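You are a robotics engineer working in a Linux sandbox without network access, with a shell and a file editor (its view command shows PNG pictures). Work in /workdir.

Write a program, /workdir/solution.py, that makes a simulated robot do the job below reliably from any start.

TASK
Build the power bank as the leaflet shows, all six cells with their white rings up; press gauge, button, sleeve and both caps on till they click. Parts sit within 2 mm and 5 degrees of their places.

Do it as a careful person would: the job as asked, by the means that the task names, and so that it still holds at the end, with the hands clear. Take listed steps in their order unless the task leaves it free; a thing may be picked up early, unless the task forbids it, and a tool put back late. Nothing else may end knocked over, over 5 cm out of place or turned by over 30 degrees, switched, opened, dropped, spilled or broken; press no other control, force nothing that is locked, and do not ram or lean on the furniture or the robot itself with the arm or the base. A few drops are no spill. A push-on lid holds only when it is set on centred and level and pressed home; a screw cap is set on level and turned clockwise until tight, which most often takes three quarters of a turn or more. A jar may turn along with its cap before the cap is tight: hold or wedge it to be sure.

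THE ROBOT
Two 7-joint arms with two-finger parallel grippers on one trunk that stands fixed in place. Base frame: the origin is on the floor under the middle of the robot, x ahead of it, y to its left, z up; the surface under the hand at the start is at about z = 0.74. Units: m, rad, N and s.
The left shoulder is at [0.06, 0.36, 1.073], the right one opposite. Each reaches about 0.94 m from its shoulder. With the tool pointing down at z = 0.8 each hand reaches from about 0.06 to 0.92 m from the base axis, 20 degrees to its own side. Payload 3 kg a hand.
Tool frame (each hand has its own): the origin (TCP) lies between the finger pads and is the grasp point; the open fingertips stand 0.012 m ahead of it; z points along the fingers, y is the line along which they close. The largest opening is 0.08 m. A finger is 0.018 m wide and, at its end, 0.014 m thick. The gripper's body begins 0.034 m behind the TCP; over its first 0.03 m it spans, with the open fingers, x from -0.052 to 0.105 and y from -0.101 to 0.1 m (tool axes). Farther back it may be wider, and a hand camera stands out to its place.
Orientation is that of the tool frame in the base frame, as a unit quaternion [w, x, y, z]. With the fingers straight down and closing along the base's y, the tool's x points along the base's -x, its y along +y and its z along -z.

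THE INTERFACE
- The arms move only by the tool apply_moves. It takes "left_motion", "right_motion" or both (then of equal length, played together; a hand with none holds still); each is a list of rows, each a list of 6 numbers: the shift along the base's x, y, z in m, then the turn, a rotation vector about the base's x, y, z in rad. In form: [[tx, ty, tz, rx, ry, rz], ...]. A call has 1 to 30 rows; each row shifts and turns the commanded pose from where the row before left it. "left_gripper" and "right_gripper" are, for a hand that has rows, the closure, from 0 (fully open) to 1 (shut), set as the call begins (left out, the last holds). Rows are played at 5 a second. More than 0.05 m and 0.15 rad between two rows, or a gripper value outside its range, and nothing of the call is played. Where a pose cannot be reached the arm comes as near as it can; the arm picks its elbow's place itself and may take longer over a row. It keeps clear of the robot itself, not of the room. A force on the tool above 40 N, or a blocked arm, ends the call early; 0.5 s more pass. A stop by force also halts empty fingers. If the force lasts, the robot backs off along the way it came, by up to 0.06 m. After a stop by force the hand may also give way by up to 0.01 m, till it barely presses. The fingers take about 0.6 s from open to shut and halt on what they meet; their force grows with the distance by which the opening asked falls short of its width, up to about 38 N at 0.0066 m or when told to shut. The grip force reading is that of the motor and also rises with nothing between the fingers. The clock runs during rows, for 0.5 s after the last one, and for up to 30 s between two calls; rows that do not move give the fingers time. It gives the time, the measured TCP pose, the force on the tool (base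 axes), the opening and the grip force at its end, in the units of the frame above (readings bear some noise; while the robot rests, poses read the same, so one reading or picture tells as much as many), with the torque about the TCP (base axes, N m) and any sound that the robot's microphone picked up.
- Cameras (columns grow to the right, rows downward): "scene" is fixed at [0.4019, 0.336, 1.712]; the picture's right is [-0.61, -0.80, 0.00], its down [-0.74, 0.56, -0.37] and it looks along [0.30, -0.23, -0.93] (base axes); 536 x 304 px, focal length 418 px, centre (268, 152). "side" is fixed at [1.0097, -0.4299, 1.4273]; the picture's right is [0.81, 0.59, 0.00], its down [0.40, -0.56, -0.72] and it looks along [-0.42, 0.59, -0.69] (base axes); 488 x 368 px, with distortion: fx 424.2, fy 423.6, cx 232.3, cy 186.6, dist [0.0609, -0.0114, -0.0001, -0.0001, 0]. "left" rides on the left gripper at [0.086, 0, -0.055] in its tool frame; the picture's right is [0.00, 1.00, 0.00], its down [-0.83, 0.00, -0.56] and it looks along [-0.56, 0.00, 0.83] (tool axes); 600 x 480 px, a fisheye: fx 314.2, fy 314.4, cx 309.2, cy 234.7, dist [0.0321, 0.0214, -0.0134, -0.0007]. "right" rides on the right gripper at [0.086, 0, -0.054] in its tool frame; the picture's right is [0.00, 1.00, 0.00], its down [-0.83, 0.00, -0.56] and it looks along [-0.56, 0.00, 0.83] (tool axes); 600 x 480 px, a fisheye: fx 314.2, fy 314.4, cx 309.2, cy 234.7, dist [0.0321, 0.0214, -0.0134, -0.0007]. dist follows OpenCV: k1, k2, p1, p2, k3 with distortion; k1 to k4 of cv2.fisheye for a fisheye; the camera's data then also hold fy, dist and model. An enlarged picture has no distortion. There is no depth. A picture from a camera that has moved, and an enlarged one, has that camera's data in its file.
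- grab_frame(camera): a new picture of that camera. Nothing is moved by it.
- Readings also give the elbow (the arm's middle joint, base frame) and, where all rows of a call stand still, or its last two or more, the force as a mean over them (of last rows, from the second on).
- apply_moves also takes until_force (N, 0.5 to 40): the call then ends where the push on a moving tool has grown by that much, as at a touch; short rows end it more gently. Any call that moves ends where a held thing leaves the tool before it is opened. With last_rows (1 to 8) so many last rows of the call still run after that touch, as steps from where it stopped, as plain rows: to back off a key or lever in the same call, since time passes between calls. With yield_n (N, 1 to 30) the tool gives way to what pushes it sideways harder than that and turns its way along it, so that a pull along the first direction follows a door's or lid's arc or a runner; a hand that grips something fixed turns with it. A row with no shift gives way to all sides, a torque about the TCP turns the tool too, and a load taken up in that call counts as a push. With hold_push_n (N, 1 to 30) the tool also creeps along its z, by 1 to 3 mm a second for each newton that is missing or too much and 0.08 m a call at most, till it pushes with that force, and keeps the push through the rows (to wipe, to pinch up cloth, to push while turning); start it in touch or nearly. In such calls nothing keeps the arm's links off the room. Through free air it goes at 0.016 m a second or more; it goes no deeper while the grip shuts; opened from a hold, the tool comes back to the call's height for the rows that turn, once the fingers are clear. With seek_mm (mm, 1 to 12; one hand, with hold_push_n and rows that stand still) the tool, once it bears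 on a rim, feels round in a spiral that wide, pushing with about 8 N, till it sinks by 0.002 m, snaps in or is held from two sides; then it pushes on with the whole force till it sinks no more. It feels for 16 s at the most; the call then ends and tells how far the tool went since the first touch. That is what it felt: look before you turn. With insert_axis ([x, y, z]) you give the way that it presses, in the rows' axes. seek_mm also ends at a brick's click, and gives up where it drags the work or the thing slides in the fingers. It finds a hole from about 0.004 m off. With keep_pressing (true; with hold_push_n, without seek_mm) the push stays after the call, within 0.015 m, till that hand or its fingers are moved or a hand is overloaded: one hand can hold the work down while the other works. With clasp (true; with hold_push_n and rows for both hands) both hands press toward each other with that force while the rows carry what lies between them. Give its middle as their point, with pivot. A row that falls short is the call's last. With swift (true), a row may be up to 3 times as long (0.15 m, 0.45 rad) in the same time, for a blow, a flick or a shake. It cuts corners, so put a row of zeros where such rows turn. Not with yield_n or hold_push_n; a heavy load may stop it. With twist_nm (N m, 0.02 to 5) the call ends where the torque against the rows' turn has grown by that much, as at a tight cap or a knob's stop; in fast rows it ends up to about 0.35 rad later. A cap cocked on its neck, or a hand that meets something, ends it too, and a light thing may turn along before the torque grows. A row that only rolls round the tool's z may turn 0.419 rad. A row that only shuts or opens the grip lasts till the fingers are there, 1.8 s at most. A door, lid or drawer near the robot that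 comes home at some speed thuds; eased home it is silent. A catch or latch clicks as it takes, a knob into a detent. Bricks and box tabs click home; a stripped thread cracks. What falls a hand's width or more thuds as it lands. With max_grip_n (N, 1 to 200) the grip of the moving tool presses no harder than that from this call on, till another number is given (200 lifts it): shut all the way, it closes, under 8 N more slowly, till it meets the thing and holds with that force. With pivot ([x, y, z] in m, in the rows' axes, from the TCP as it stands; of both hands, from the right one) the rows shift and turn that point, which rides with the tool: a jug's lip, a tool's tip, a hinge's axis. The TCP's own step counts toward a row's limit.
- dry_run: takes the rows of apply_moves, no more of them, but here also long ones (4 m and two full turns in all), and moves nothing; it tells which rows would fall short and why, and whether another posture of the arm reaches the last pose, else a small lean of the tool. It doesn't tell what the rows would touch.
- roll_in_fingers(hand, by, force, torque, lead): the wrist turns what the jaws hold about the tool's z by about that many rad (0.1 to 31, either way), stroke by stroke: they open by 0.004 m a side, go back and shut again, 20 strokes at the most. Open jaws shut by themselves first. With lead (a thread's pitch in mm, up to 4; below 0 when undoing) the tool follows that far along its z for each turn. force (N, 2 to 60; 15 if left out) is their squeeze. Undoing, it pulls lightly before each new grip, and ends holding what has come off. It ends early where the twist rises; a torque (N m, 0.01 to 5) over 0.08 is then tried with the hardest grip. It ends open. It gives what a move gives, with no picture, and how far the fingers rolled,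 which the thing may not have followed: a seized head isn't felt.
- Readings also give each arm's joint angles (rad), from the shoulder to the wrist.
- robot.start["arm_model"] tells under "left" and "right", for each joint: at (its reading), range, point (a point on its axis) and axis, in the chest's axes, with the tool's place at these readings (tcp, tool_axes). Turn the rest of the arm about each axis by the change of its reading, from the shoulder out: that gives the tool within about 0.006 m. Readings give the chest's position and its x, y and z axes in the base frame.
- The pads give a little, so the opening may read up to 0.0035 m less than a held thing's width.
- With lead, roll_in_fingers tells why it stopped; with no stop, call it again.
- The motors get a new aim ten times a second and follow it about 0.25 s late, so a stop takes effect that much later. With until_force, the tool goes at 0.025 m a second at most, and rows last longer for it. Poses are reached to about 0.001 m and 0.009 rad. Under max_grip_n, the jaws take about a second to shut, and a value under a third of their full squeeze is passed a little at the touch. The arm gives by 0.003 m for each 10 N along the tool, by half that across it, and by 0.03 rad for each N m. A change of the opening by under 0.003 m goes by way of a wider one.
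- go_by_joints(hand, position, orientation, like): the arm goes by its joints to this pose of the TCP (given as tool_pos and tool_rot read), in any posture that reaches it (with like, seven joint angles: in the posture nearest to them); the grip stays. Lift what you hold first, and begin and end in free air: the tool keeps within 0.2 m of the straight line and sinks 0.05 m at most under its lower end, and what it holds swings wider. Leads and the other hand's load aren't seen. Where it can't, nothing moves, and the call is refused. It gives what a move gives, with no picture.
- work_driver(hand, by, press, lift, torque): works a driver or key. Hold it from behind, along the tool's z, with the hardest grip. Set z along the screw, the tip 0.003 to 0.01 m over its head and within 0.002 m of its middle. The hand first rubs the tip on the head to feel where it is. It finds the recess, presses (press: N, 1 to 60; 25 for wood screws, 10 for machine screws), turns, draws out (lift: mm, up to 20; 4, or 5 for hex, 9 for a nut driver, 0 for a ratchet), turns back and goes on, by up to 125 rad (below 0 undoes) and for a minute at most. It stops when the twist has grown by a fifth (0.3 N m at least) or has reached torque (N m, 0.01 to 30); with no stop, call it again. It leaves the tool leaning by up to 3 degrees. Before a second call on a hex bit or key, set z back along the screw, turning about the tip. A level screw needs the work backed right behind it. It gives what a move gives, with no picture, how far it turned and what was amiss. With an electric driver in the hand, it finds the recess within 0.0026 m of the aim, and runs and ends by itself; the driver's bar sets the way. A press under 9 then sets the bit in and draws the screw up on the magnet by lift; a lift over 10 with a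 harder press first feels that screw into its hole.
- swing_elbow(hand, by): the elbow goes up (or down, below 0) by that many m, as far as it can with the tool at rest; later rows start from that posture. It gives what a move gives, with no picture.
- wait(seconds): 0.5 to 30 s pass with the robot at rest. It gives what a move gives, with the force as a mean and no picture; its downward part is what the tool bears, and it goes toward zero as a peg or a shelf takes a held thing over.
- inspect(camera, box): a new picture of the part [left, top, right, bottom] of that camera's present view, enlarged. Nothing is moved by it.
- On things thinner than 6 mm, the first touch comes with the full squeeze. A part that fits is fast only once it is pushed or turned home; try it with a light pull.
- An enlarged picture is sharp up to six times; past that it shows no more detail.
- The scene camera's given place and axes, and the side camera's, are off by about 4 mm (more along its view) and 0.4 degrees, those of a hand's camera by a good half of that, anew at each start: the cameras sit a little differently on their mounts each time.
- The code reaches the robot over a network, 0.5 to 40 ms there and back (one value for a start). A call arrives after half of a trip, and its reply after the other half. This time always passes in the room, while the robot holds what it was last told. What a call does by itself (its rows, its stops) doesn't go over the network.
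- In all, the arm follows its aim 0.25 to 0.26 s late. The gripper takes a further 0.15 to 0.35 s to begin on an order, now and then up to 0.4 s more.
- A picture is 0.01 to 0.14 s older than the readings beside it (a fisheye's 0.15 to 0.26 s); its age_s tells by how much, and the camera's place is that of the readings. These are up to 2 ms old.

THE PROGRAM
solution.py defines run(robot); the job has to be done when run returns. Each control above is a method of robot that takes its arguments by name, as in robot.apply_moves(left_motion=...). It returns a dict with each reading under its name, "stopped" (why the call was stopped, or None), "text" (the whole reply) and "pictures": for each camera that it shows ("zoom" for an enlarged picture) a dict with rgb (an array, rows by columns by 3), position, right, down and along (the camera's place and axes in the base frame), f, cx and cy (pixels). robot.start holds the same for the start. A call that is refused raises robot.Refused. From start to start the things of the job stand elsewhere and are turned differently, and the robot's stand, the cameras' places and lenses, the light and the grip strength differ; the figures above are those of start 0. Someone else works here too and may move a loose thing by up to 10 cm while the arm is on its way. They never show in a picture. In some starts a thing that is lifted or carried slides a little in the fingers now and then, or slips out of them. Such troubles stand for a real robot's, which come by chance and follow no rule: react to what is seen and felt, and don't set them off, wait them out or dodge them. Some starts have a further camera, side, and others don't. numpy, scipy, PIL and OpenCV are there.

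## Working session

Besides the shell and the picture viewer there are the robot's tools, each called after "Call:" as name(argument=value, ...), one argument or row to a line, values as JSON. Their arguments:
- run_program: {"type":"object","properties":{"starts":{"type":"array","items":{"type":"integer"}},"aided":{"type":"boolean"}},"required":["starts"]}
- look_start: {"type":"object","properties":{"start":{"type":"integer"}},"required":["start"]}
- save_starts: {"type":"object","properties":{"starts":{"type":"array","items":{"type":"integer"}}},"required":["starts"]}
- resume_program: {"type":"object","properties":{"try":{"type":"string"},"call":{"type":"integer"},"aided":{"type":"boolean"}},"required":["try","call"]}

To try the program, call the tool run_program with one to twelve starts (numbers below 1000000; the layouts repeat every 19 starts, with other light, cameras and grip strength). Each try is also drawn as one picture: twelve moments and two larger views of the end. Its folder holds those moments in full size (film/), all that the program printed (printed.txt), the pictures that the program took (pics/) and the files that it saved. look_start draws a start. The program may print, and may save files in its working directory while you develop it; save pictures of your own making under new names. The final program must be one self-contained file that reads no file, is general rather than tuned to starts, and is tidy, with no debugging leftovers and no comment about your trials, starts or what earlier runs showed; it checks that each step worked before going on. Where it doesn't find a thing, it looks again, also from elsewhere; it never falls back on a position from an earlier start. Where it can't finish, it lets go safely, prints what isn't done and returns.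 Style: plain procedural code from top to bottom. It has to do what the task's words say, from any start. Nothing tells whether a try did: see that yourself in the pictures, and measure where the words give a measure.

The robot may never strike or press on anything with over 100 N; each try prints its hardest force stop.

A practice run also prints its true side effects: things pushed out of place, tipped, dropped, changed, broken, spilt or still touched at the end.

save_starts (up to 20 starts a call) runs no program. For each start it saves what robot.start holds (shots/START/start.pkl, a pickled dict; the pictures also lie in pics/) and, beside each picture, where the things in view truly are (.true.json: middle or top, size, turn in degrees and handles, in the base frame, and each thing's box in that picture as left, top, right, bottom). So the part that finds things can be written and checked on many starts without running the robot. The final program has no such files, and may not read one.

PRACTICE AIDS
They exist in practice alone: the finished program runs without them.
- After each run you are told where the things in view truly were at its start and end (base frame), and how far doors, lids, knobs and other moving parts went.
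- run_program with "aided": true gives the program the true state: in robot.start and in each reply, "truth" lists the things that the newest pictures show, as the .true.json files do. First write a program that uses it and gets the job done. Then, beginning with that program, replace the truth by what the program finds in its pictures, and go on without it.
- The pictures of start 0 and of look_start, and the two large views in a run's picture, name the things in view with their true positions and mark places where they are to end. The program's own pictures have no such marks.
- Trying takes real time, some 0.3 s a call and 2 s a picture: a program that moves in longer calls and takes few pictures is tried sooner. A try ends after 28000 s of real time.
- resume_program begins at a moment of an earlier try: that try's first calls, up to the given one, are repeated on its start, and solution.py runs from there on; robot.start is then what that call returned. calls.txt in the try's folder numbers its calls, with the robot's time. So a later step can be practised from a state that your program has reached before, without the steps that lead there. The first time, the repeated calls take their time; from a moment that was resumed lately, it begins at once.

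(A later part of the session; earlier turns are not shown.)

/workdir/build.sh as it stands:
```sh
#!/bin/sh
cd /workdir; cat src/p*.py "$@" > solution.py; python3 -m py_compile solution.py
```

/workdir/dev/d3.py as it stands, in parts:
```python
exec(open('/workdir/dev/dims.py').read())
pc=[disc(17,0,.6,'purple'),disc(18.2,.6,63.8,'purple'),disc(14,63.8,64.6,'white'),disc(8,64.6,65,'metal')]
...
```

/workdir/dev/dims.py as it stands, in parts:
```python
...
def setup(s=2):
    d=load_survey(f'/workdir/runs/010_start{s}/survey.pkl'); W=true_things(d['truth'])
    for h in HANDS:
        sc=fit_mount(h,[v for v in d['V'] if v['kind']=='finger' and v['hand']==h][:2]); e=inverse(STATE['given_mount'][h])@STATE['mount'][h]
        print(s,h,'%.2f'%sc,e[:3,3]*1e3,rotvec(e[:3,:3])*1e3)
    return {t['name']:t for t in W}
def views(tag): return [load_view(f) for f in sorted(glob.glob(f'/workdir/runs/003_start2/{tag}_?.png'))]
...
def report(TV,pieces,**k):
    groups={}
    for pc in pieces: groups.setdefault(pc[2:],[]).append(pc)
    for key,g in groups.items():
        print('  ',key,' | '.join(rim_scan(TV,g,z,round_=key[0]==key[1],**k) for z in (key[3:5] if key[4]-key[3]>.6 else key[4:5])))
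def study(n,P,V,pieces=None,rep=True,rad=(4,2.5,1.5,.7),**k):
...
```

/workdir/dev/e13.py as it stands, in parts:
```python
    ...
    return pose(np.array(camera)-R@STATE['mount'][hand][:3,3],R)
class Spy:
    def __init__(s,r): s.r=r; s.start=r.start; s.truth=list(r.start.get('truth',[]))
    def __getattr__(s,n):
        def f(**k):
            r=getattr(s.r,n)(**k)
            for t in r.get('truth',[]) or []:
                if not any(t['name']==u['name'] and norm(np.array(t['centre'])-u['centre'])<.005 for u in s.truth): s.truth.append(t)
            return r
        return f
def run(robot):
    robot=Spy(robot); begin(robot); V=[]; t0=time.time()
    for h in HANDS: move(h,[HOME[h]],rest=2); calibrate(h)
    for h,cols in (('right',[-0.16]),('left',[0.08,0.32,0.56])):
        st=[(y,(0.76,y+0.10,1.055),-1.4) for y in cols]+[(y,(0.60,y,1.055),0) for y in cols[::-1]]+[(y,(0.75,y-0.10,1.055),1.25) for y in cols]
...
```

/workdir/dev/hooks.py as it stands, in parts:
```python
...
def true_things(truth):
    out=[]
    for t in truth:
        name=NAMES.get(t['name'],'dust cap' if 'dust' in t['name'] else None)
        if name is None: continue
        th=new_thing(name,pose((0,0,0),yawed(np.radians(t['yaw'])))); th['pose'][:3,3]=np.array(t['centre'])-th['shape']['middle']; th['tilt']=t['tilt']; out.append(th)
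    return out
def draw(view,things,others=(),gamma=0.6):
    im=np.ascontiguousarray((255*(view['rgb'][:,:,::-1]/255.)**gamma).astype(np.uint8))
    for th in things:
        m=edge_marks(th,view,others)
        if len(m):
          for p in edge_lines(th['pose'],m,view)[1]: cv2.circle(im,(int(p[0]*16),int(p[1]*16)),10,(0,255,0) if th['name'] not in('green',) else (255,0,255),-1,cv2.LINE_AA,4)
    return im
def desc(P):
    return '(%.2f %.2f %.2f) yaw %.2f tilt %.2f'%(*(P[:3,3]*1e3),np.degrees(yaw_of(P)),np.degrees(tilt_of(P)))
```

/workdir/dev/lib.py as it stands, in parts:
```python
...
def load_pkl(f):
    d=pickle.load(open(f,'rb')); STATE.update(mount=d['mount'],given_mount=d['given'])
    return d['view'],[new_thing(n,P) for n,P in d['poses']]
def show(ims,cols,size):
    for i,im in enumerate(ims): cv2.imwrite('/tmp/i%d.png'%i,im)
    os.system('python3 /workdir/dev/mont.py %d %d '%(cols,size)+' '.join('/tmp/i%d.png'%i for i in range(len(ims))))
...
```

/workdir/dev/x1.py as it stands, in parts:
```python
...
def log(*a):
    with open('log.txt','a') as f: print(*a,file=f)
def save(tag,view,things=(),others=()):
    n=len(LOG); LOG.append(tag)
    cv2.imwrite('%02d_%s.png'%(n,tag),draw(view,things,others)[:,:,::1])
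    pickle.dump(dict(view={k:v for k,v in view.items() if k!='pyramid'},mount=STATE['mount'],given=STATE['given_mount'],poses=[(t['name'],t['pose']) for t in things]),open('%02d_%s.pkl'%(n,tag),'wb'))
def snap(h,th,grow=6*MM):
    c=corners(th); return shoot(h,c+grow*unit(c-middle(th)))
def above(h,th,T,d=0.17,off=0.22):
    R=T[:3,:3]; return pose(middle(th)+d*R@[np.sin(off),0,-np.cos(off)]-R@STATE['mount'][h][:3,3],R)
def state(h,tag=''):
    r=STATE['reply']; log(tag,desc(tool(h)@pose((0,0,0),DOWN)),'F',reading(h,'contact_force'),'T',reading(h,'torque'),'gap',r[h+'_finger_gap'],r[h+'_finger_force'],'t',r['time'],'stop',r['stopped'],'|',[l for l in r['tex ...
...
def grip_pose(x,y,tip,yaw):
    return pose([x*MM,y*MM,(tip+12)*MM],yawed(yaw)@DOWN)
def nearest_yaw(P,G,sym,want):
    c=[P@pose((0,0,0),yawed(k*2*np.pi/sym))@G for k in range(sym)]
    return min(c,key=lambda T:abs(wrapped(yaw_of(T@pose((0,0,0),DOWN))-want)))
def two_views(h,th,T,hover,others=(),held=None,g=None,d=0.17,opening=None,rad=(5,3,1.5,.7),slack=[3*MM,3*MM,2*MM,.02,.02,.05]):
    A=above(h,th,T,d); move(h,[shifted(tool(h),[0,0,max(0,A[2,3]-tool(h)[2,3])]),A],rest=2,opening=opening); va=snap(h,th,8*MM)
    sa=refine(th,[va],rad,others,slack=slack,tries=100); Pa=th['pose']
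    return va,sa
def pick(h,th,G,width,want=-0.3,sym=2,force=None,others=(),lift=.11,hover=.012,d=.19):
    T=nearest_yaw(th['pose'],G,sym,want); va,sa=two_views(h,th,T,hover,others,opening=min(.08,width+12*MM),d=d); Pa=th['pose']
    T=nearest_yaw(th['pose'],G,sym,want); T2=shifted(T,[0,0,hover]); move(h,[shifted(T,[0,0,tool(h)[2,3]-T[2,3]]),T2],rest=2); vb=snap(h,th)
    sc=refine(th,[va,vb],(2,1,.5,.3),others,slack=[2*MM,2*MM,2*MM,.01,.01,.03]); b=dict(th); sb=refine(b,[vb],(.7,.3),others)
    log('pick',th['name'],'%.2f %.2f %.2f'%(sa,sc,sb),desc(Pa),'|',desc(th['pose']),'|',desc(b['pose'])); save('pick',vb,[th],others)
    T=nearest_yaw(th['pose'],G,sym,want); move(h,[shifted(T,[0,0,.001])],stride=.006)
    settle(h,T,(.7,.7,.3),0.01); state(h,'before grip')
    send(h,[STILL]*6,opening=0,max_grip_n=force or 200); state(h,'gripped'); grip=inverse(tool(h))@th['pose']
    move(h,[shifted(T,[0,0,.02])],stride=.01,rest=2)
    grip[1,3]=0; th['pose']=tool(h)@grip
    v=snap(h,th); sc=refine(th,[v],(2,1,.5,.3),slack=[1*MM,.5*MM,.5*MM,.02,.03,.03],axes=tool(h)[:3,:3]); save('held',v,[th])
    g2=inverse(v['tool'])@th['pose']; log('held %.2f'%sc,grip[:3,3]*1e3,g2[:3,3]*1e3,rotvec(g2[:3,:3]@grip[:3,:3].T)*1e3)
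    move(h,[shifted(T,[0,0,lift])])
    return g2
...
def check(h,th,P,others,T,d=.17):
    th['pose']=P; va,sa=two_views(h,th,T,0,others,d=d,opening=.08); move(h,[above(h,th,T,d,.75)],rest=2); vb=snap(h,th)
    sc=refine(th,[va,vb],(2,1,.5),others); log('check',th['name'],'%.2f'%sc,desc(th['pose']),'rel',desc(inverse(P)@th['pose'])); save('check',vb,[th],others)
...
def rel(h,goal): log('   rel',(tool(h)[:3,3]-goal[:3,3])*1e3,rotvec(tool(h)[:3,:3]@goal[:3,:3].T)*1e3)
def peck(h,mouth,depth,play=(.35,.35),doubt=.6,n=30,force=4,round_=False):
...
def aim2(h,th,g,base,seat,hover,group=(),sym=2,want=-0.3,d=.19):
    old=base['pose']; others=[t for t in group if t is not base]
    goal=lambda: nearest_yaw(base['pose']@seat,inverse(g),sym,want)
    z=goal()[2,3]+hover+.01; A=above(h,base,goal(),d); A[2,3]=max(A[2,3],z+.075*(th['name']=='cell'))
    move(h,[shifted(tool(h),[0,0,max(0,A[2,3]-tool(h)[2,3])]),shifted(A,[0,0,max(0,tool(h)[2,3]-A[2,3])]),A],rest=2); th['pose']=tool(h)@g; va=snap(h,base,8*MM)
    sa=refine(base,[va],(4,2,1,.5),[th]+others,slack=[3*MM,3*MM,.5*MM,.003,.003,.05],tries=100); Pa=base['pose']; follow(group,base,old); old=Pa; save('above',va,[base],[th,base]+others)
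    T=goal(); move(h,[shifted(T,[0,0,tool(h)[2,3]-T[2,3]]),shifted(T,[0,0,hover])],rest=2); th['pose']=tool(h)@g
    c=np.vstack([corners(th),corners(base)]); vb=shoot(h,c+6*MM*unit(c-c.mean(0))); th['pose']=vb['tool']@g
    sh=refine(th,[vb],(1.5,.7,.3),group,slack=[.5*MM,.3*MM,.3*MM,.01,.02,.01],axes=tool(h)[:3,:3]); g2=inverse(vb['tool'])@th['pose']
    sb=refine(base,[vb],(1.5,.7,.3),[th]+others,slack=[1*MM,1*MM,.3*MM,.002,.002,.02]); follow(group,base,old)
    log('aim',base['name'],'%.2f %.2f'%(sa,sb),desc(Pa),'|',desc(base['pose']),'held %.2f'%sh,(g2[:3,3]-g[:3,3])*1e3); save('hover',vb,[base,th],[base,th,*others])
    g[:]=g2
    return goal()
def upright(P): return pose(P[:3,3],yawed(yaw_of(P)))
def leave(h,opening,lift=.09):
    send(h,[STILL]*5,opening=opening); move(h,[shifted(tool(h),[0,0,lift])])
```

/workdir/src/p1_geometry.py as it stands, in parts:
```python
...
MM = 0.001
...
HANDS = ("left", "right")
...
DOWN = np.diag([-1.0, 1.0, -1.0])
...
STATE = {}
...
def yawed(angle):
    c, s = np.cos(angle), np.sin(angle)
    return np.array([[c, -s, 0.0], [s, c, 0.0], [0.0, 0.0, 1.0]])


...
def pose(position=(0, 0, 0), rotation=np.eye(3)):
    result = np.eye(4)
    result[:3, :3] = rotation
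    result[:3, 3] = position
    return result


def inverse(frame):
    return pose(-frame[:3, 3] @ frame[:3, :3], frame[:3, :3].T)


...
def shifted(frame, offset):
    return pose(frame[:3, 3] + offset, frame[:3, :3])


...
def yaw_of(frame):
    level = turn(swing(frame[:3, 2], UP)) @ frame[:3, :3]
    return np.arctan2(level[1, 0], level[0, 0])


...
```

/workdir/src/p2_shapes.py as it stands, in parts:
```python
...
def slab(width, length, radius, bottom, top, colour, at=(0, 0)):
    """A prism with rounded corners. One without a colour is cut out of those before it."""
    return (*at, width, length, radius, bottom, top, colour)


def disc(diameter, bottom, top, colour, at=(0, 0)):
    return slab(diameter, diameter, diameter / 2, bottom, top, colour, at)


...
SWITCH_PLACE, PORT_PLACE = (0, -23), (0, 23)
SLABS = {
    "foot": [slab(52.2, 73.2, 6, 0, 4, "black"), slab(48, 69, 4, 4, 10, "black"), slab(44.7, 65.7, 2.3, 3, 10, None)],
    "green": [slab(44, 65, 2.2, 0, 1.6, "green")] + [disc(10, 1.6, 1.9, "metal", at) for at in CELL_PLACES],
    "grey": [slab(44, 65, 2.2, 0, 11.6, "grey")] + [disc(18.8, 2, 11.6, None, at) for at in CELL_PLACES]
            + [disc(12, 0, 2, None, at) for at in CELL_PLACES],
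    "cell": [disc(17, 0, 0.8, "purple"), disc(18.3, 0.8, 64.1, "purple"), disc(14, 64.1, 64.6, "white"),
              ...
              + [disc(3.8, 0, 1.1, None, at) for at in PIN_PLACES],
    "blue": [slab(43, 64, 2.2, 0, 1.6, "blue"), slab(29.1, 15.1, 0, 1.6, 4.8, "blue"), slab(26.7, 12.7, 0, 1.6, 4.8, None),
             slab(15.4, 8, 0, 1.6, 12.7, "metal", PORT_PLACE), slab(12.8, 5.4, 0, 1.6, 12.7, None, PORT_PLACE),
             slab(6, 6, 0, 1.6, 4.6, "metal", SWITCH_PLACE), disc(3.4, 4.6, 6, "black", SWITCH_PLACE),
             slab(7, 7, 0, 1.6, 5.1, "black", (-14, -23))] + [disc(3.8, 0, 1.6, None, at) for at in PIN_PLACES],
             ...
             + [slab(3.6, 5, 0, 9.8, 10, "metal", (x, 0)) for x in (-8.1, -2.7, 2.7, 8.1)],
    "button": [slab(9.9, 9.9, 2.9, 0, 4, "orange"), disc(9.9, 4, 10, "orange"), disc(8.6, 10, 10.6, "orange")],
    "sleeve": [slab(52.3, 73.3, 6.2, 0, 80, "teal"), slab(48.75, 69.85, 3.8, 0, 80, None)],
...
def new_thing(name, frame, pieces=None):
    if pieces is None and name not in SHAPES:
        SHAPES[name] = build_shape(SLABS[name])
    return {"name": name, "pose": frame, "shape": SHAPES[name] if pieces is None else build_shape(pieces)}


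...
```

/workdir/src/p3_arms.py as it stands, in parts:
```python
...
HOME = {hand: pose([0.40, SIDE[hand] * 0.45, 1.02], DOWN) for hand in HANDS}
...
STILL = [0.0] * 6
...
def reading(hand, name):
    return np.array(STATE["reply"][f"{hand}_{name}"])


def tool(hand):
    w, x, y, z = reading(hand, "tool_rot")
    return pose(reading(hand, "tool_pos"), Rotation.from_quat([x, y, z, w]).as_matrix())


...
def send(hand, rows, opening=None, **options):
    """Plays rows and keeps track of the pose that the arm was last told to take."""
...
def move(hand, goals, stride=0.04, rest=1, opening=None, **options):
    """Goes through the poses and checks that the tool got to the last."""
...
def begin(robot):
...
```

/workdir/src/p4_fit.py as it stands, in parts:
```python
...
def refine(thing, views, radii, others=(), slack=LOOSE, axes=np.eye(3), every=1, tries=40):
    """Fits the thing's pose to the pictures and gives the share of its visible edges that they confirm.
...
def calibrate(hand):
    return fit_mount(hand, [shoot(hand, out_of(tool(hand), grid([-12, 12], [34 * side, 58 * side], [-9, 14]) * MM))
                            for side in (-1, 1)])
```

View /workdir/pics/m.png

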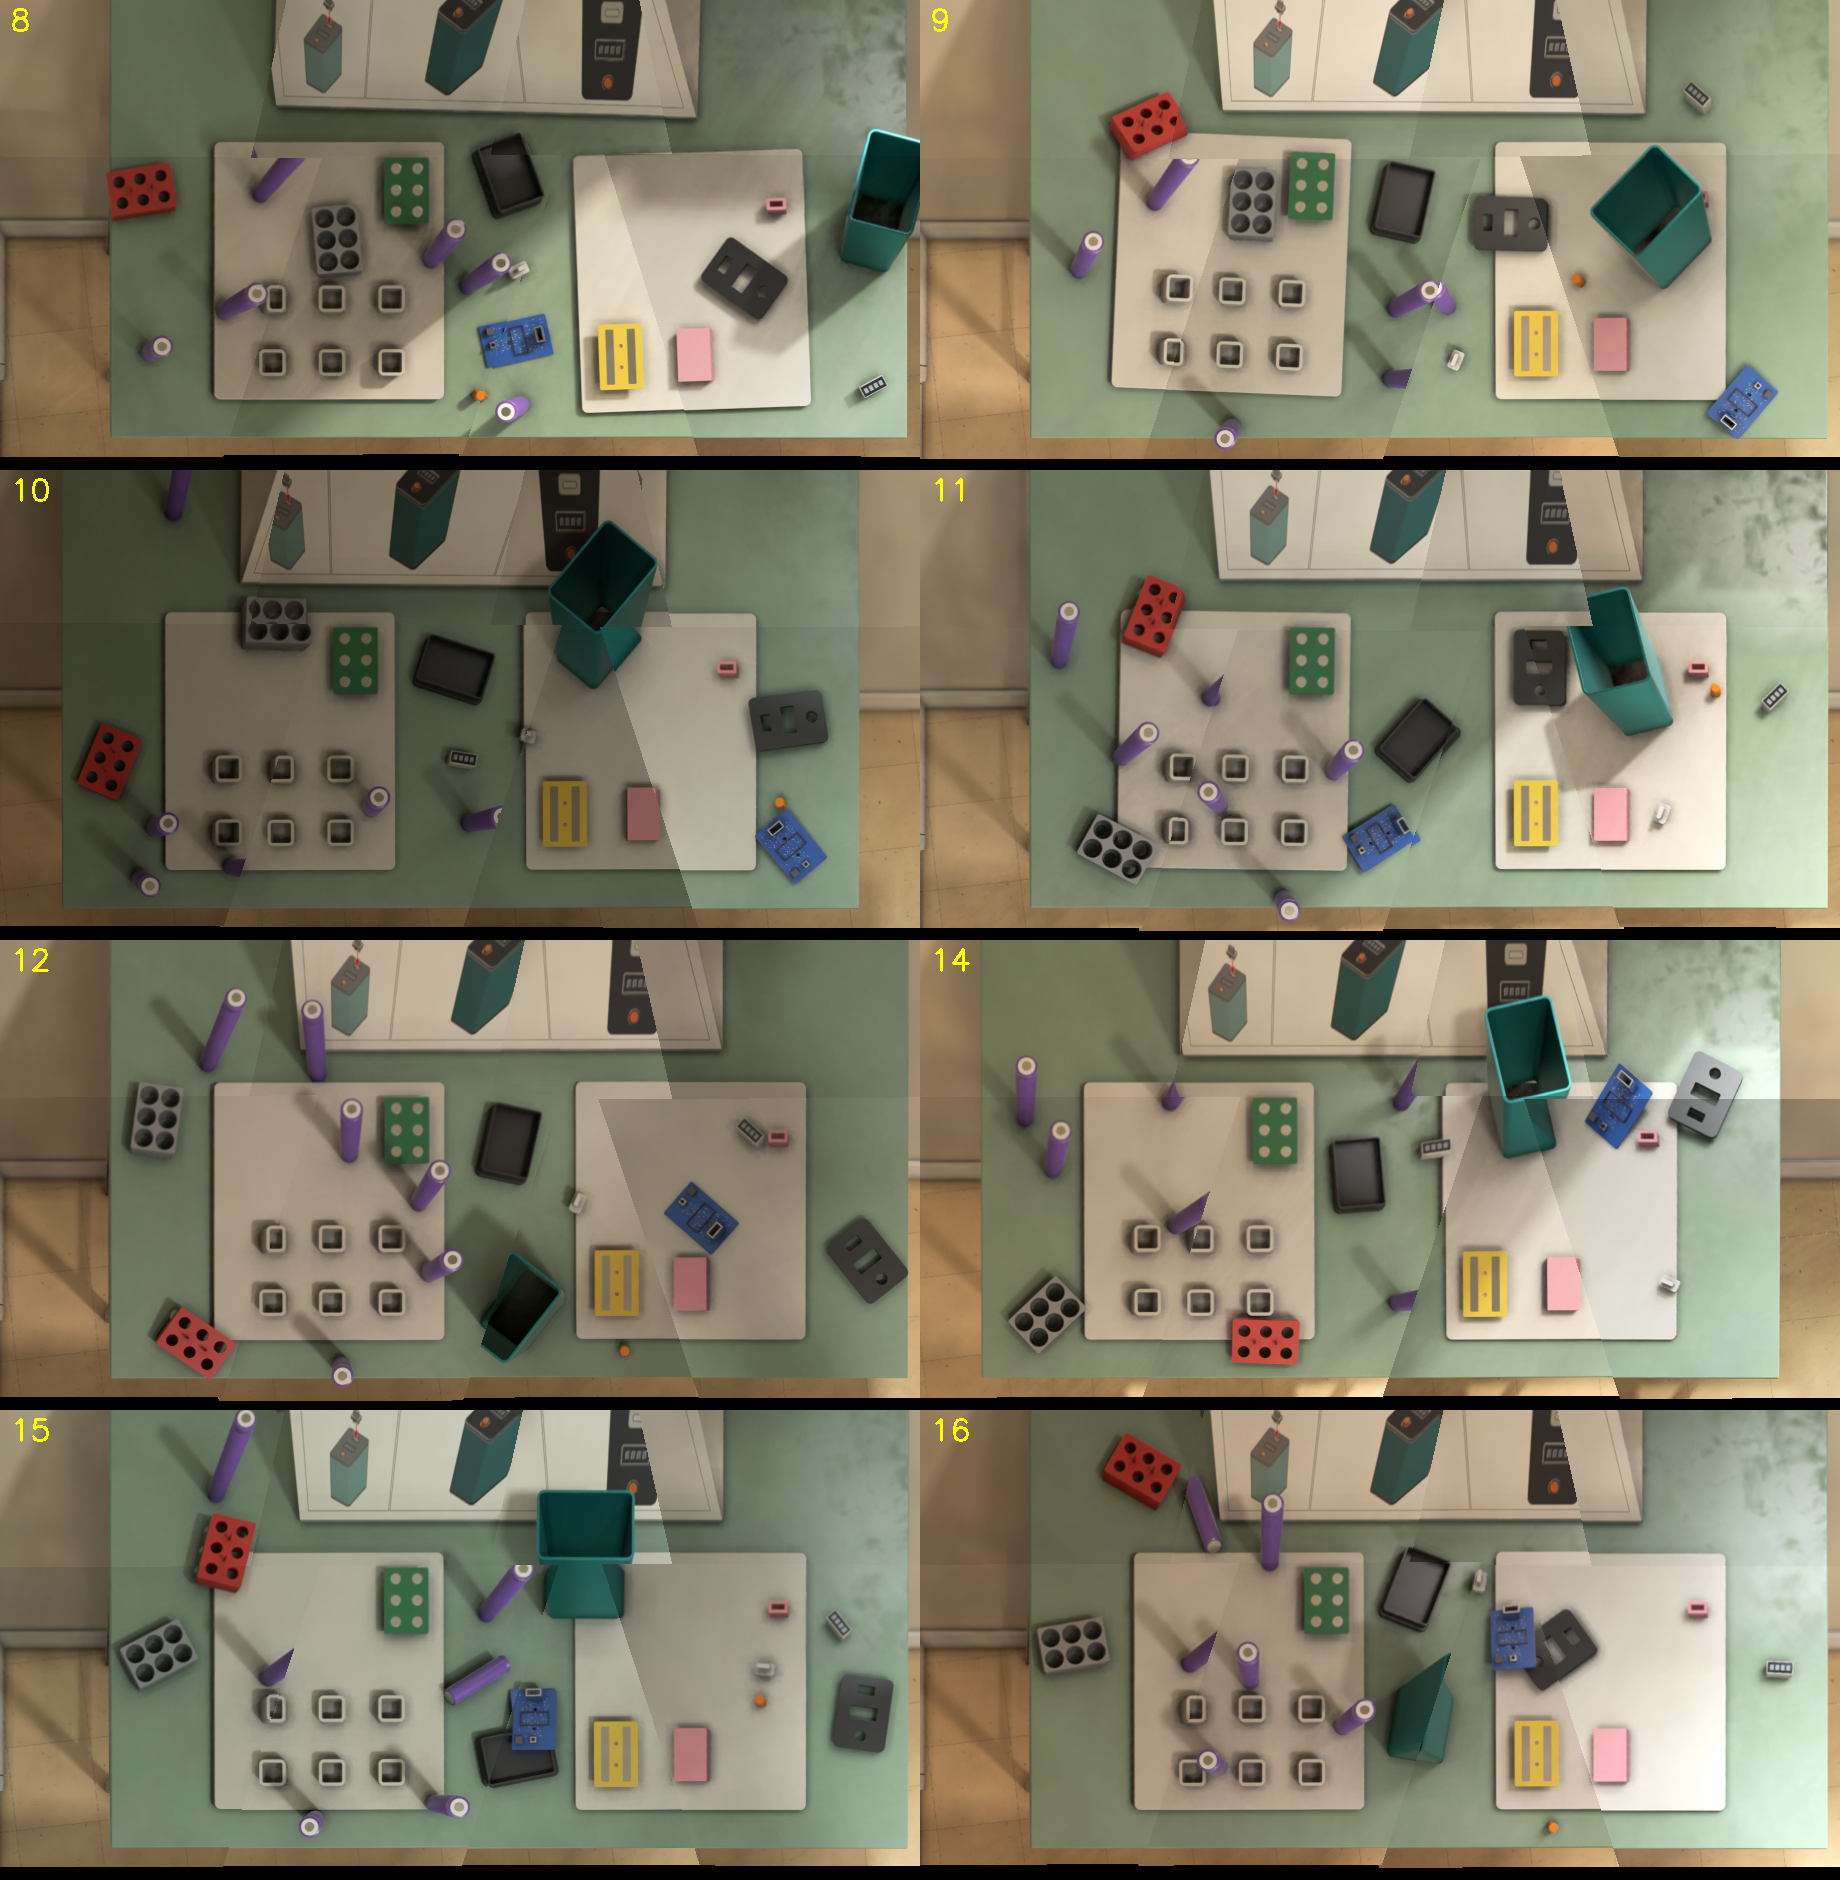

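```bash
cd /workdir; ls runs/003_start2/ | grep -v json | tr '\n' ' '; cat > dev/d4.py <<'EOF'
exec(open('/workdir/dev/dims.py').read())
T=setup(2); ims=[]
ims+=study('button',T['button']['pose'],views('button'),rng=.8,zr=1.5)
v,(b,)=load_pkl('runs/015_start18/18_pick.pkl'); ims.append(draw(v,[]))
TV=[]
for f in ('06_pick','07_held','11_check','14_above','15_hover'):
    v,ts=load_pkl('runs/015_start18/%s.pkl'%f); b=[t for t in ts if t['name']=='blue'][0]
    sc=refine(b,[v],(4,3,2,1,.5,.3),[t for t in ts if t is not b],slack=[3*MM]*3+[.03]*3,tries=400); print(f,sc,desc(b['pose'])); TV.append((b,v)); ims.append(draw(v,[b]))
report(TV[:4],SLABS['blue'],rng=.8,zr=1.5)
show(ims[:8],4,450)
EOF
python3 dev/d4.py
```

```text
blue_0.png blue_1.png blue_2.png blue_3.png button_0.png button_1.png button_2.png button_3.png calls.txt cell_0.png cell_1.png cell_2.png cell_3.png dust_0.png dust_1.png dust_2.png dust_3.png film film.png foot_0.png foot_1.png foot_2.png foot_3.png gauge_0.png gauge_1.png gauge_2.png gauge_3.png green_0.png green_1.png green_2.png green_3.png grey_0.png grey_1.png grey_2.png grey_3.png holder_0.png holder_1.png holder_2.png holder_3.png pics pink_0.png pink_1.png pink_2.png pink_3.png printed.txt red_0.png red_1.png red_2.png red_3.png sleeve_0.png sleeve_1.png sleeve_2.png sleeve_3.png solution.py topcap_0.png topcap_1.png topcap_2.png topcap_3.png yellow_0.png yellow_1.png yellow_2.png yellow_3.png 2 left 0.89 [-0.66  2.76  0.5 ] [-0.02  5.12 -0.15]
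2 right 0.80 [-2.17 -2.05  1.57] [ 1.2  -2.7   3.79]
button right 0.50 (566.93 -16.61 741.35) yaw 93.12 tilt 0.42 [0.45 0.39 0.44 0.25] [0.76 0.24 0.52 0.8 ]
   (9.9, 9.9, 2.9, 0, 4, 'orange') 10.00 x 10.00 z 0.40 (q 0.39, n 335) | 9.90 x 9.90 z 3.80 (q 0.40, n 386)
   (9.9, 9.9, 4.95, 4, 10, 'orange') 10.00 x 10.00 z 3.70 (q 0.43, n 300) | 8.70 x 8.70 z 10.70 (q 0.41, n 512)
   (8.6, 8.6, 4.3, 10, 10.6, 'orange') 8.70 x 8.70 z 10.70 (q 0.38, n 448)
06_pick 0.5858814366755174 (625.53 -92.30 745.05) yaw 136.45 tilt 0.07
07_held 0.5405596117762584 (624.17 -92.17 763.91) yaw 136.57 tilt 0.14
11_check 0.6294003256420839 (776.79 152.72 813.96) yaw -109.12 tilt 0.13
14_above 0.725360883159589 (776.24 152.94 813.91) yaw -109.09 tilt 0.61
15_hover 0.590240688216857 (775.96 153.35 813.73) yaw -108.71 tilt 2.23
   (43, 64, 2.2, 0, 1.6, 'blue') 43.40 x 64.00 z 0.40 (q 0.58, n 703) | 43.20 x 64.90 z 1.20 (q 0.55, n 1194)
   (29.1, 15.1, 0, 1.6, 4.8, 'blue') 29.40 x 15.00 z 1.80 (q 0.47, n 282) | 29.20 x 15.30 z 3.30 (q 0.43, n 592)
   (26.7, 12.7, 0, 1.6, 4.8, None) 27.10 x 13.80 z 1.40 (q 0.47, n 318) | 26.60 x 12.70 z 3.30 (q 0.43, n 520)
   (15.4, 8, 0, 1.6, 12.7, 'metal') 15.70 x 7.80 z 1.90 (q 0.37, n 151) | 15.30 x 8.00 z 12.70 (q 0.46, n 278)
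   (12.8, 5.4, 0, 1.6, 12.7, None) 12.80 x 4.80 z 3.00 (q 0.60, n 65) | 12.90 x 5.50 z 12.70 (q 0.62, n 584)
   (6, 6, 0, 1.6, 4.6, 'metal') 6.10 x 6.10 z 3.10 (q 0.52, n 312) | 6.00 x 6.00 z 4.60 (q 0.66, n 384)
   (3.4, 3.4, 1.7, 4.6, 6, 'black') 3.40 x 3.40 z 4.90 (q 0.51, n 133) | 3.50 x 3.50 z 5.90 (q 0.41, n 176)
   (7, 7, 0, 1.6, 5.1, 'black') 7.00 x 7.00 z 2.00 (q 0.46, n 264) | 7.00 x 7.00 z 5.00 (q 0.44, n 448)
   (3.8, 3.8, 1.9, 0, 1.6, None) 3.80 x 3.80 z 1.50 (q 0.46, n 189) | 4.00 x 4.00 z 1.80 (q 0.48, n 318)
```

View /workdir/pics/m.png

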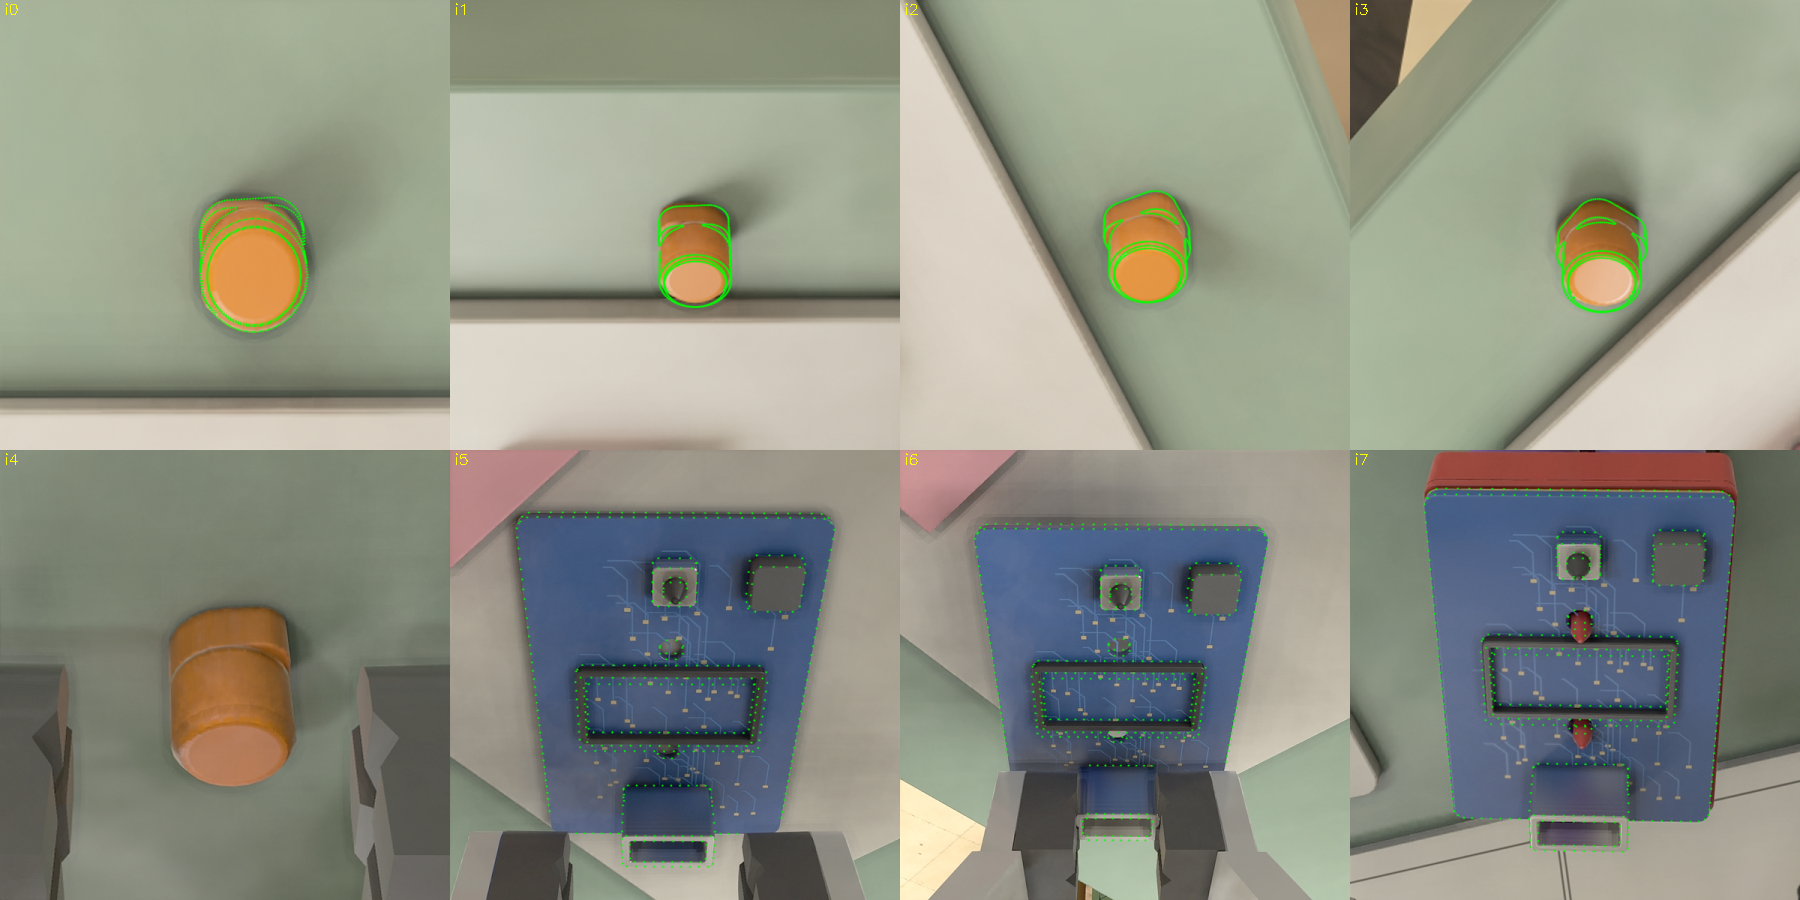

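```bash
cd /workdir; python3 - <<'EOF'
s=open('src/p2_shapes.py').read()
s=s.replace('''slab(29.1, 15.1, 0, 1.6, 4.8, "blue"), slab(26.7, 12.7, 0, 1.6, 4.8, None)''','''slab(29.2, 15.2, 0, 1.6, 3.6, "black"), slab(26.7, 12.7, 0, 1.6, 3.6, None)''')
s=s.replace('''disc(3.4, 4.6, 6, "black", SWITCH_PLACE),''','''disc(3.4, 4.6, 6.2, "black", SWITCH_PLACE),''')
s=s.replace('''[slab(9.9, 9.9, 2.9, 0, 4, "orange"), disc(9.9, 4, 10, "orange"), disc(8.6, 10, 10.6, "orange")]''','''[disc(10.3, 0.2, 3.8, "orange"), disc(10, 3.8, 9.8, "orange"), disc(8.7, 9.8, 10.6, "orange")]''')
open('src/p2_shapes.py','w').write(s)
s=open('dev/x1.py').read()
s=s.replace("slack=[3*MM,3*MM,2*MM,.02,.02,.05])","slack=[3*MM,3*MM,.05*MM,.002,.002,.05])").replace("slack=[2*MM,2*MM,2*MM,.01,.01,.03])","slack=[2*MM,2*MM,.2*MM,.003,.003,.03])")
s=s.replace("sc=refine(th,[va,vb],(2,1,.5,.3),others,slack=[2*MM","sc=refine(th,[va,vb],(3,2,1,.5,.3),others,slack=[2*MM")
s=s.replace("A[2,3]=max(A[2,3],z+.075*(th['name']=='cell'))","A[2,3]=max(A[2,3],z+.075*(th['name']=='cell'))")
s+='''
class Spy:
    def __init__(s,r): s.r=r; s.start=r.start
    def __getattr__(s,n):
        def f(**k):
            r=getattr(s.r,n)(**k)
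            with open('raw.txt','a') as o: print('=====',n,{a:b for a,b in k.items() if 'motion' not in a},list(r),'\\n',r['text'][:1500],file=o)
            return r
        return f
def press(h,goal,force,n=8):
    send(h,[[0,0,-1*MM,0,0,0]]*n,until_force=force); state(h,'press %s'%force); rel(h,goal)
'''
open('dev/x1.py','w').write(s)
EOF
cat > dev/e14.py <<'EOF'
def ramp(h,goal,top=32):
    for k in range(12):
        send(h,[[0,0,-1*MM,0,0,0]]*2+[STILL]*2); state(h,'ramp'); rel(h,goal)
        if STATE['reply']['stopped'] or reading(h,'contact_force')[2]>top: break
def run(robot):
    robot=Spy(robot); begin(robot); h='left'; W=true_things(robot.start['truth']); T={t['name']:t for t in W}
    for k in HANDS: move(k,[HOME[k]],rest=2); log('cal',calibrate(k))
    foot,blue,gauge,button,sleeve,cap=[T[n] for n in ('foot','blue','gauge','button','sleeve','top cap')]
    for t in W: t['pose'][2,3]=round(t['pose'][2,3]/.005)*.005
    bx=blue['pose'][0,3]
    if bx>.78:
        g=pick(h,sleeve,grip_pose(0,0,66,np.pi/2),52.3*MM,lift=.05,d=.22,hover=.02)
        goal=aim2(h,sleeve,g,foot,pose([0,0,10*MM]),.008,[foot],d=.24)
        n=peck(h,goal,3*MM,n=14); log('PECKS',n); ramp(h,goal); save('in',snap(h,foot),[])
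        sleeve['pose']=upright(tool(h)@g); leave(h,62*MM,.05); check(h,sleeve,sleeve['pose'],[foot],goal,d=.22); log(desc(inverse(foot['pose'])@sleeve['pose']))
        g=pick(h,cap,grip_pose(0,0,3.5,np.pi/2),52.2*MM,lift=.13)
        goal=aim2(h,cap,g,sleeve,pose([0,0,80*MM]),.008,[foot,sleeve])
        n=peck(h,goal,2.5*MM,n=14); log('PECKS',n); save('in',snap(h,cap),[])
        cap['pose']=upright(tool(h)@g); leave(h,62*MM,.01); check(h,cap,cap['pose'],[sleeve],goal); log(desc(inverse(sleeve['pose'])@cap['pose']))
        P=nearest_yaw(cap['pose'],grip_pose(0,0,7,np.pi/2),2,-.3); move(h,[shifted(P,[0,0,.03]),shifted(P,[0,0,.002])],opening=.034); ramp(h,P); move(h,[shifted(P,[0,0,.03])])
        check(h,cap,cap['pose'],[sleeve],goal); log(desc(inverse(sleeve['pose'])@cap['pose']))
        return
    if bx<.65:
        g=pick(h,gauge,grip_pose(0,0,3.5,np.pi/2),26*MM,lift=.05,d=.15)
        goal=aim2(h,gauge,g,blue,pose([0,0,3.6*MM]),.008,[blue])
        n=peck(h,goal,2*MM,n=14); log('PECKS',n); ramp(h,goal); save('in',snap(h,blue),[])
        gauge['pose']=upright(tool(h)@g); leave(h,34*MM,.05); check(h,gauge,gauge['pose'],[blue],goal); log(desc(inverse(blue['pose'])@gauge['pose']))
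        g=pick(h,button,grip_pose(0,0,2.5,np.pi/2),10*MM,lift=.05,d=.15,sym=24,want=0)
        goal=aim2(h,button,g,blue,pose([0,-23*MM,7.5*MM],yawed(yaw_of(button['pose'])-yaw_of(blue['pose']))),.008,[blue,gauge],sym=1)
        n=peck(h,goal,2.5*MM,n=8); log('PECKS',n); ramp(h,goal); save('in',snap(h,blue),[])
        button['pose']=upright(tool(h)@g); leave(h,18*MM,.05); check(h,button,button['pose'],[blue,gauge],goal); log(desc(inverse(blue['pose'])@button['pose']))
        return
    dust=new_thing('dust cap',pose([.717,.082,.745],yawed(np.radians(156)))); V=[]
    for yaw in (-1,0,.6):
        move(h,[above(h,dust,pose((0,0,0),yawed(yaw)@DOWN),.2,.5)],rest=2); V.append(snap(h,dust,15*MM))
    log(refine(dust,V,(8,5,3,2,1),tries=300),desc(dust['pose']))
    for v in V: save('dust',v,[dust])
    g=pick(h,dust,grip_pose(0,0,10.5,0),4*MM,lift=.05,d=.15)
    goal=aim2(h,dust,g,blue,pose([0,23*MM,12.7*MM]),.008,[blue])
    n=peck(h,goal,3.5*MM,n=14); log('PECKS',n); ramp(h,goal); save('in',snap(h,blue),[])
    dust['pose']=upright(tool(h)@g); leave(h,14*MM,.05); check(h,dust,dust['pose'],[blue],goal); log(desc(inverse(blue['pose'])@dust['pose']))
EOF
./build.sh dev/hooks.py dev/x1.py dev/e14.py
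```

```text
(no output)
```

Call:
run_program(
  starts=[3,12,18],
  aided=true,
)

```text
start 3: the program crashed; ended at 48 s after 36 calls; force stops 0; side effects: none; picture: runs/017_start3/film.png
truly, at the start (base frame, m): case foot middle [0.797, 0.149, 0.745], turned -100.0 degrees; green contact board middle [0.785, 0.255, 0.755], turned -90.0 degrees; grey cell spacer middle [0.762, 0.465, 0.749], turned -174.0 degrees; red cell spacer middle [0.585, 0.481, 0.751], turned -146.0 degrees; round cell middle [0.684, 0.154, 0.772], turned -135.0 degrees; round cell middle [0.557, 0.239, 0.772], turned 45.0 degrees; round cell middle [0.883, 0.452, 0.772], turned -125.0 degrees; round cell middle [0.606, 0.198, 0.772], turned -43.0 degrees; round cell middle [0.553, 0.34, 0.772], turned -92.0 degrees; round cell middle [0.707, 0.495, 0.772], turned -25.0 degrees; yellow contact board middle [0.635, 0.045, 0.755], turned -90.0 degrees; blue power board middle [0.788, -0.124, 0.76], turned 125.0 degrees; charge gauge middle [0.724, -0.155, 0.748], turned 47.0 degrees; orange button middle [0.55, -0.044, 0.745], turned 123.0 degrees; case sleeve middle [0.612, 0.128, 0.78], turned 176.0 degrees; top cap middle [0.62, -0.111, 0.749], turned 125.0 degrees
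truly, at the end (base frame, m): case foot middle [0.8, 0.149, 0.745], turned -100.0 degrees; green contact board middle [0.785, 0.255, 0.755], turned -90.0 degrees; grey cell spacer middle [0.762, 0.465, 0.749], turned -174.0 degrees; red cell spacer middle [0.585, 0.481, 0.751], turned -146.0 degrees; round cell middle [0.684, 0.154, 0.772], turned -135.0 degrees; round cell middle [0.557, 0.239, 0.772], turned 45.0 degrees; round cell middle [0.883, 0.452, 0.772], turned -125.0 degrees; round cell middle [0.606, 0.198, 0.772], turned -43.0 degrees; round cell middle [0.553, 0.34, 0.772], turned -92.0 degrees; round cell middle [0.707, 0.495, 0.772], turned -25.0 degrees; yellow contact board middle [0.635, 0.045, 0.755], turned -90.0 degrees; blue power board middle [0.788, -0.124, 0.76], turned 125.0 degrees; charge gauge middle [0.724, -0.155, 0.748], turned 47.0 degrees; orange button middle [0.55, -0.044, 0.745], turned 123.0 degrees; case sleeve middle [0.8, 0.149, 0.784], turned -100.0 degrees; top cap middle [0.62, -0.111, 0.749], turned 125.0 degrees
Traceback (most recent call last):
  File "solution.py", line 754, in run
    sleeve['pose']=upright(tool(h)@g); leave(h,62*MM,.05); check(h,sleeve,sleeve['pose'],[foot],goal,d=.22); log(desc(inverse(foot['pose'])@sleeve['pose']))
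                                       ~~~~~^^^^^^^^^^^^^
  File "solution.py", line 728, in leave
    send(h,[STILL]*5,opening=opening); move(h,[shifted(tool(h),[0,0,lift])])
                                       ~~~~^^^^^^^^^^^^^^^^^^^^^^^^^^^^^^^^^
  File "solution.py", line 389, in move
    raise Trouble(f"the {hand} arm fell short")
<run_path>.Trouble: the left arm fell short

start 12: the program crashed; ended at 70 s after 55 calls; force stops 0; side effects: none; picture: runs/017_start12/film.png
truly, at the start (base frame, m): case foot middle [0.778, 0.15, 0.745], turned -103.0 degrees; green contact board middle [0.785, 0.255, 0.755], turned -90.0 degrees; grey cell spacer middle [0.8, 0.504, 0.746], turned 82.0 degrees; red cell spacer middle [0.577, 0.466, 0.751], turned -35.0 degrees; round cell middle [0.647, 0.231, 0.777], turned 57.0 degrees; round cell middle [0.862, 0.45, 0.772], turned 7.0 degrees; round cell middle [0.851, 0.343, 0.772], turned 0.0 degrees; round cell middle [0.718, 0.241, 0.777], turned -139.0 degrees; round cell middle [0.554, 0.319, 0.772], turned 55.0 degrees; round cell middle [0.767, 0.311, 0.777], turned -149.0 degrees; yellow contact board middle [0.635, 0.045, 0.755], turned -90.0 degrees; blue power board middle [0.702, -0.04, 0.751], turned 139.0 degrees; charge gauge middle [0.784, -0.091, 0.75], turned -132.0 degrees; orange button middle [0.568, 0.037, 0.745], turned 38.0 degrees; case sleeve middle [0.609, 0.136, 0.78], turned -128.0 degrees; top cap middle [0.659, -0.207, 0.744], turned -51.0 degrees
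truly, at the end (base frame, m): case foot middle [0.778, 0.15, 0.745], turned -103.0 degrees; green contact board middle [0.785, 0.255, 0.755], turned -90.0 degrees; grey cell spacer middle [0.8, 0.504, 0.746], turned 82.0 degrees; red cell spacer middle [0.577, 0.466, 0.751], turned -35.0 degrees; round cell middle [0.647, 0.231, 0.777], turned 57.0 degrees; round cell middle [0.862, 0.45, 0.772], turned 7.0 degrees; round cell middle [0.851, 0.343, 0.772], turned 0.0 degrees; round cell middle [0.718, 0.241, 0.777], turned -139.0 degrees; round cell middle [0.554, 0.319, 0.772], turned 55.0 degrees; round cell middle [0.767, 0.311, 0.777], turned -149.0 degrees; yellow contact board middle [0.635, 0.045, 0.755], turned -90.0 degrees; blue power board middle [0.705, -0.042, 0.751], turned 139.0 degrees; charge gauge middle [0.785, -0.091, 0.75], turned -132.0 degrees; orange button middle [0.568, 0.037, 0.745], turned 38.0 degrees; case sleeve middle [0.609, 0.136, 0.78], turned -128.0 degrees; top cap middle [0.659, -0.207, 0.744], turned -51.0 degrees
Traceback (most recent call last):
  File "solution.py", line 780, in run
    dust['pose']=upright(tool(h)@g); leave(h,14*MM,.05); check(h,dust,dust['pose'],[blue],goal); log(desc(inverse(blue['pose'])@dust['pose']))
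                                     ~~~~~^^^^^^^^^^^^^
  File "solution.py", line 728, in leave
    send(h,[STILL]*5,opening=opening); move(h,[shifted(tool(h),[0,0,lift])])
                                       ~~~~^^^^^^^^^^^^^^^^^^^^^^^^^^^^^^^^^
  File "solution.py", line 389, in move
    raise Trouble(f"the {hand} arm fell short")
<run_path>.Trouble: the left arm fell short

start 18: the program crashed; ended at 48 s after 36 calls; force stops 0; side effects: none; picture: runs/017_start18/film.png
truly, at the start (base frame, m): case foot middle [0.773, 0.153, 0.745], turned -111.0 degrees; green contact board middle [0.785, 0.255, 0.755], turned -90.0 degrees; grey cell spacer middle [0.743, 0.33, 0.751], turned -24.0 degrees; red cell spacer middle [0.826, 0.44, 0.753], turned -108.0 degrees; round cell middle [0.562, 0.258, 0.772], turned 128.0 degrees; round cell middle [0.62, 0.133, 0.772], turned -61.0 degrees; round cell middle [0.716, 0.483, 0.772], turned -161.0 degrees; round cell middle [0.635, 0.222, 0.777], turned -122.0 degrees; round cell middle [0.643, 0.263, 0.777], turned -5.0 degrees; round cell middle [0.703, 0.43, 0.777], turned 36.0 degrees; yellow contact board middle [0.647, 0.039, 0.755], turned -93.0 degrees; blue power board middle [0.624, -0.093, 0.751], turned 136.0 degrees; charge gauge middle [0.555, 0.016, 0.745], turned -175.0 degrees; orange button middle [0.686, 0.138, 0.745], turned -93.0 degrees; case sleeve middle [0.75, -0.162, 0.785], turned -179.0 degrees; top cap middle [0.736, 0.002, 0.749], turned -129.0 degrees
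truly, at the end (base frame, m): case foot middle [0.773, 0.153, 0.745], turned -111.0 degrees; green contact board middle [0.785, 0.255, 0.755], turned -90.0 degrees; grey cell spacer middle [0.743, 0.33, 0.751], turned -24.0 degrees; red cell spacer middle [0.826, 0.44, 0.753], turned -108.0 degrees; round cell middle [0.562, 0.258, 0.772], turned 128.0 degrees; round cell middle [0.62, 0.133, 0.772], turned -61.0 degrees; round cell middle [0.716, 0.483, 0.772], turned -161.0 degrees; round cell middle [0.635, 0.222, 0.777], turned -122.0 degrees; round cell middle [0.643, 0.263, 0.777], turned -5.0 degrees; round cell middle [0.703, 0.43, 0.777], turned 36.0 degrees; yellow contact board middle [0.648, 0.039, 0.755], turned -93.0 degrees; blue power board middle [0.628, -0.096, 0.751], turned 136.0 degrees; charge gauge middle [0.628, -0.096, 0.752], turned -44.0 degrees; orange button middle [0.686, 0.138, 0.745], turned -93.0 degrees; case sleeve middle [0.751, -0.163, 0.785], turned -179.0 degrees; top cap middle [0.736, 0.002, 0.749], turned -129.0 degrees
Traceback (most recent call last):
  File "solution.py", line 766, in run
    gauge['pose']=upright(tool(h)@g); leave(h,34*MM,.05); check(h,gauge,gauge['pose'],[blue],goal); log(desc(inverse(blue['pose'])@gauge['pose']))
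                                      ~~~~~^^^^^^^^^^^^^
  File "solution.py", line 728, in leave
    send(h,[STILL]*5,opening=opening); move(h,[shifted(tool(h),[0,0,lift])])
                                       ~~~~^^^^^^^^^^^^^^^^^^^^^^^^^^^^^^^^^
  File "solution.py", line 389, in move
    raise Trouble(f"the {hand} arm fell short")
<run_path>.Trouble: the left arm fell short
```

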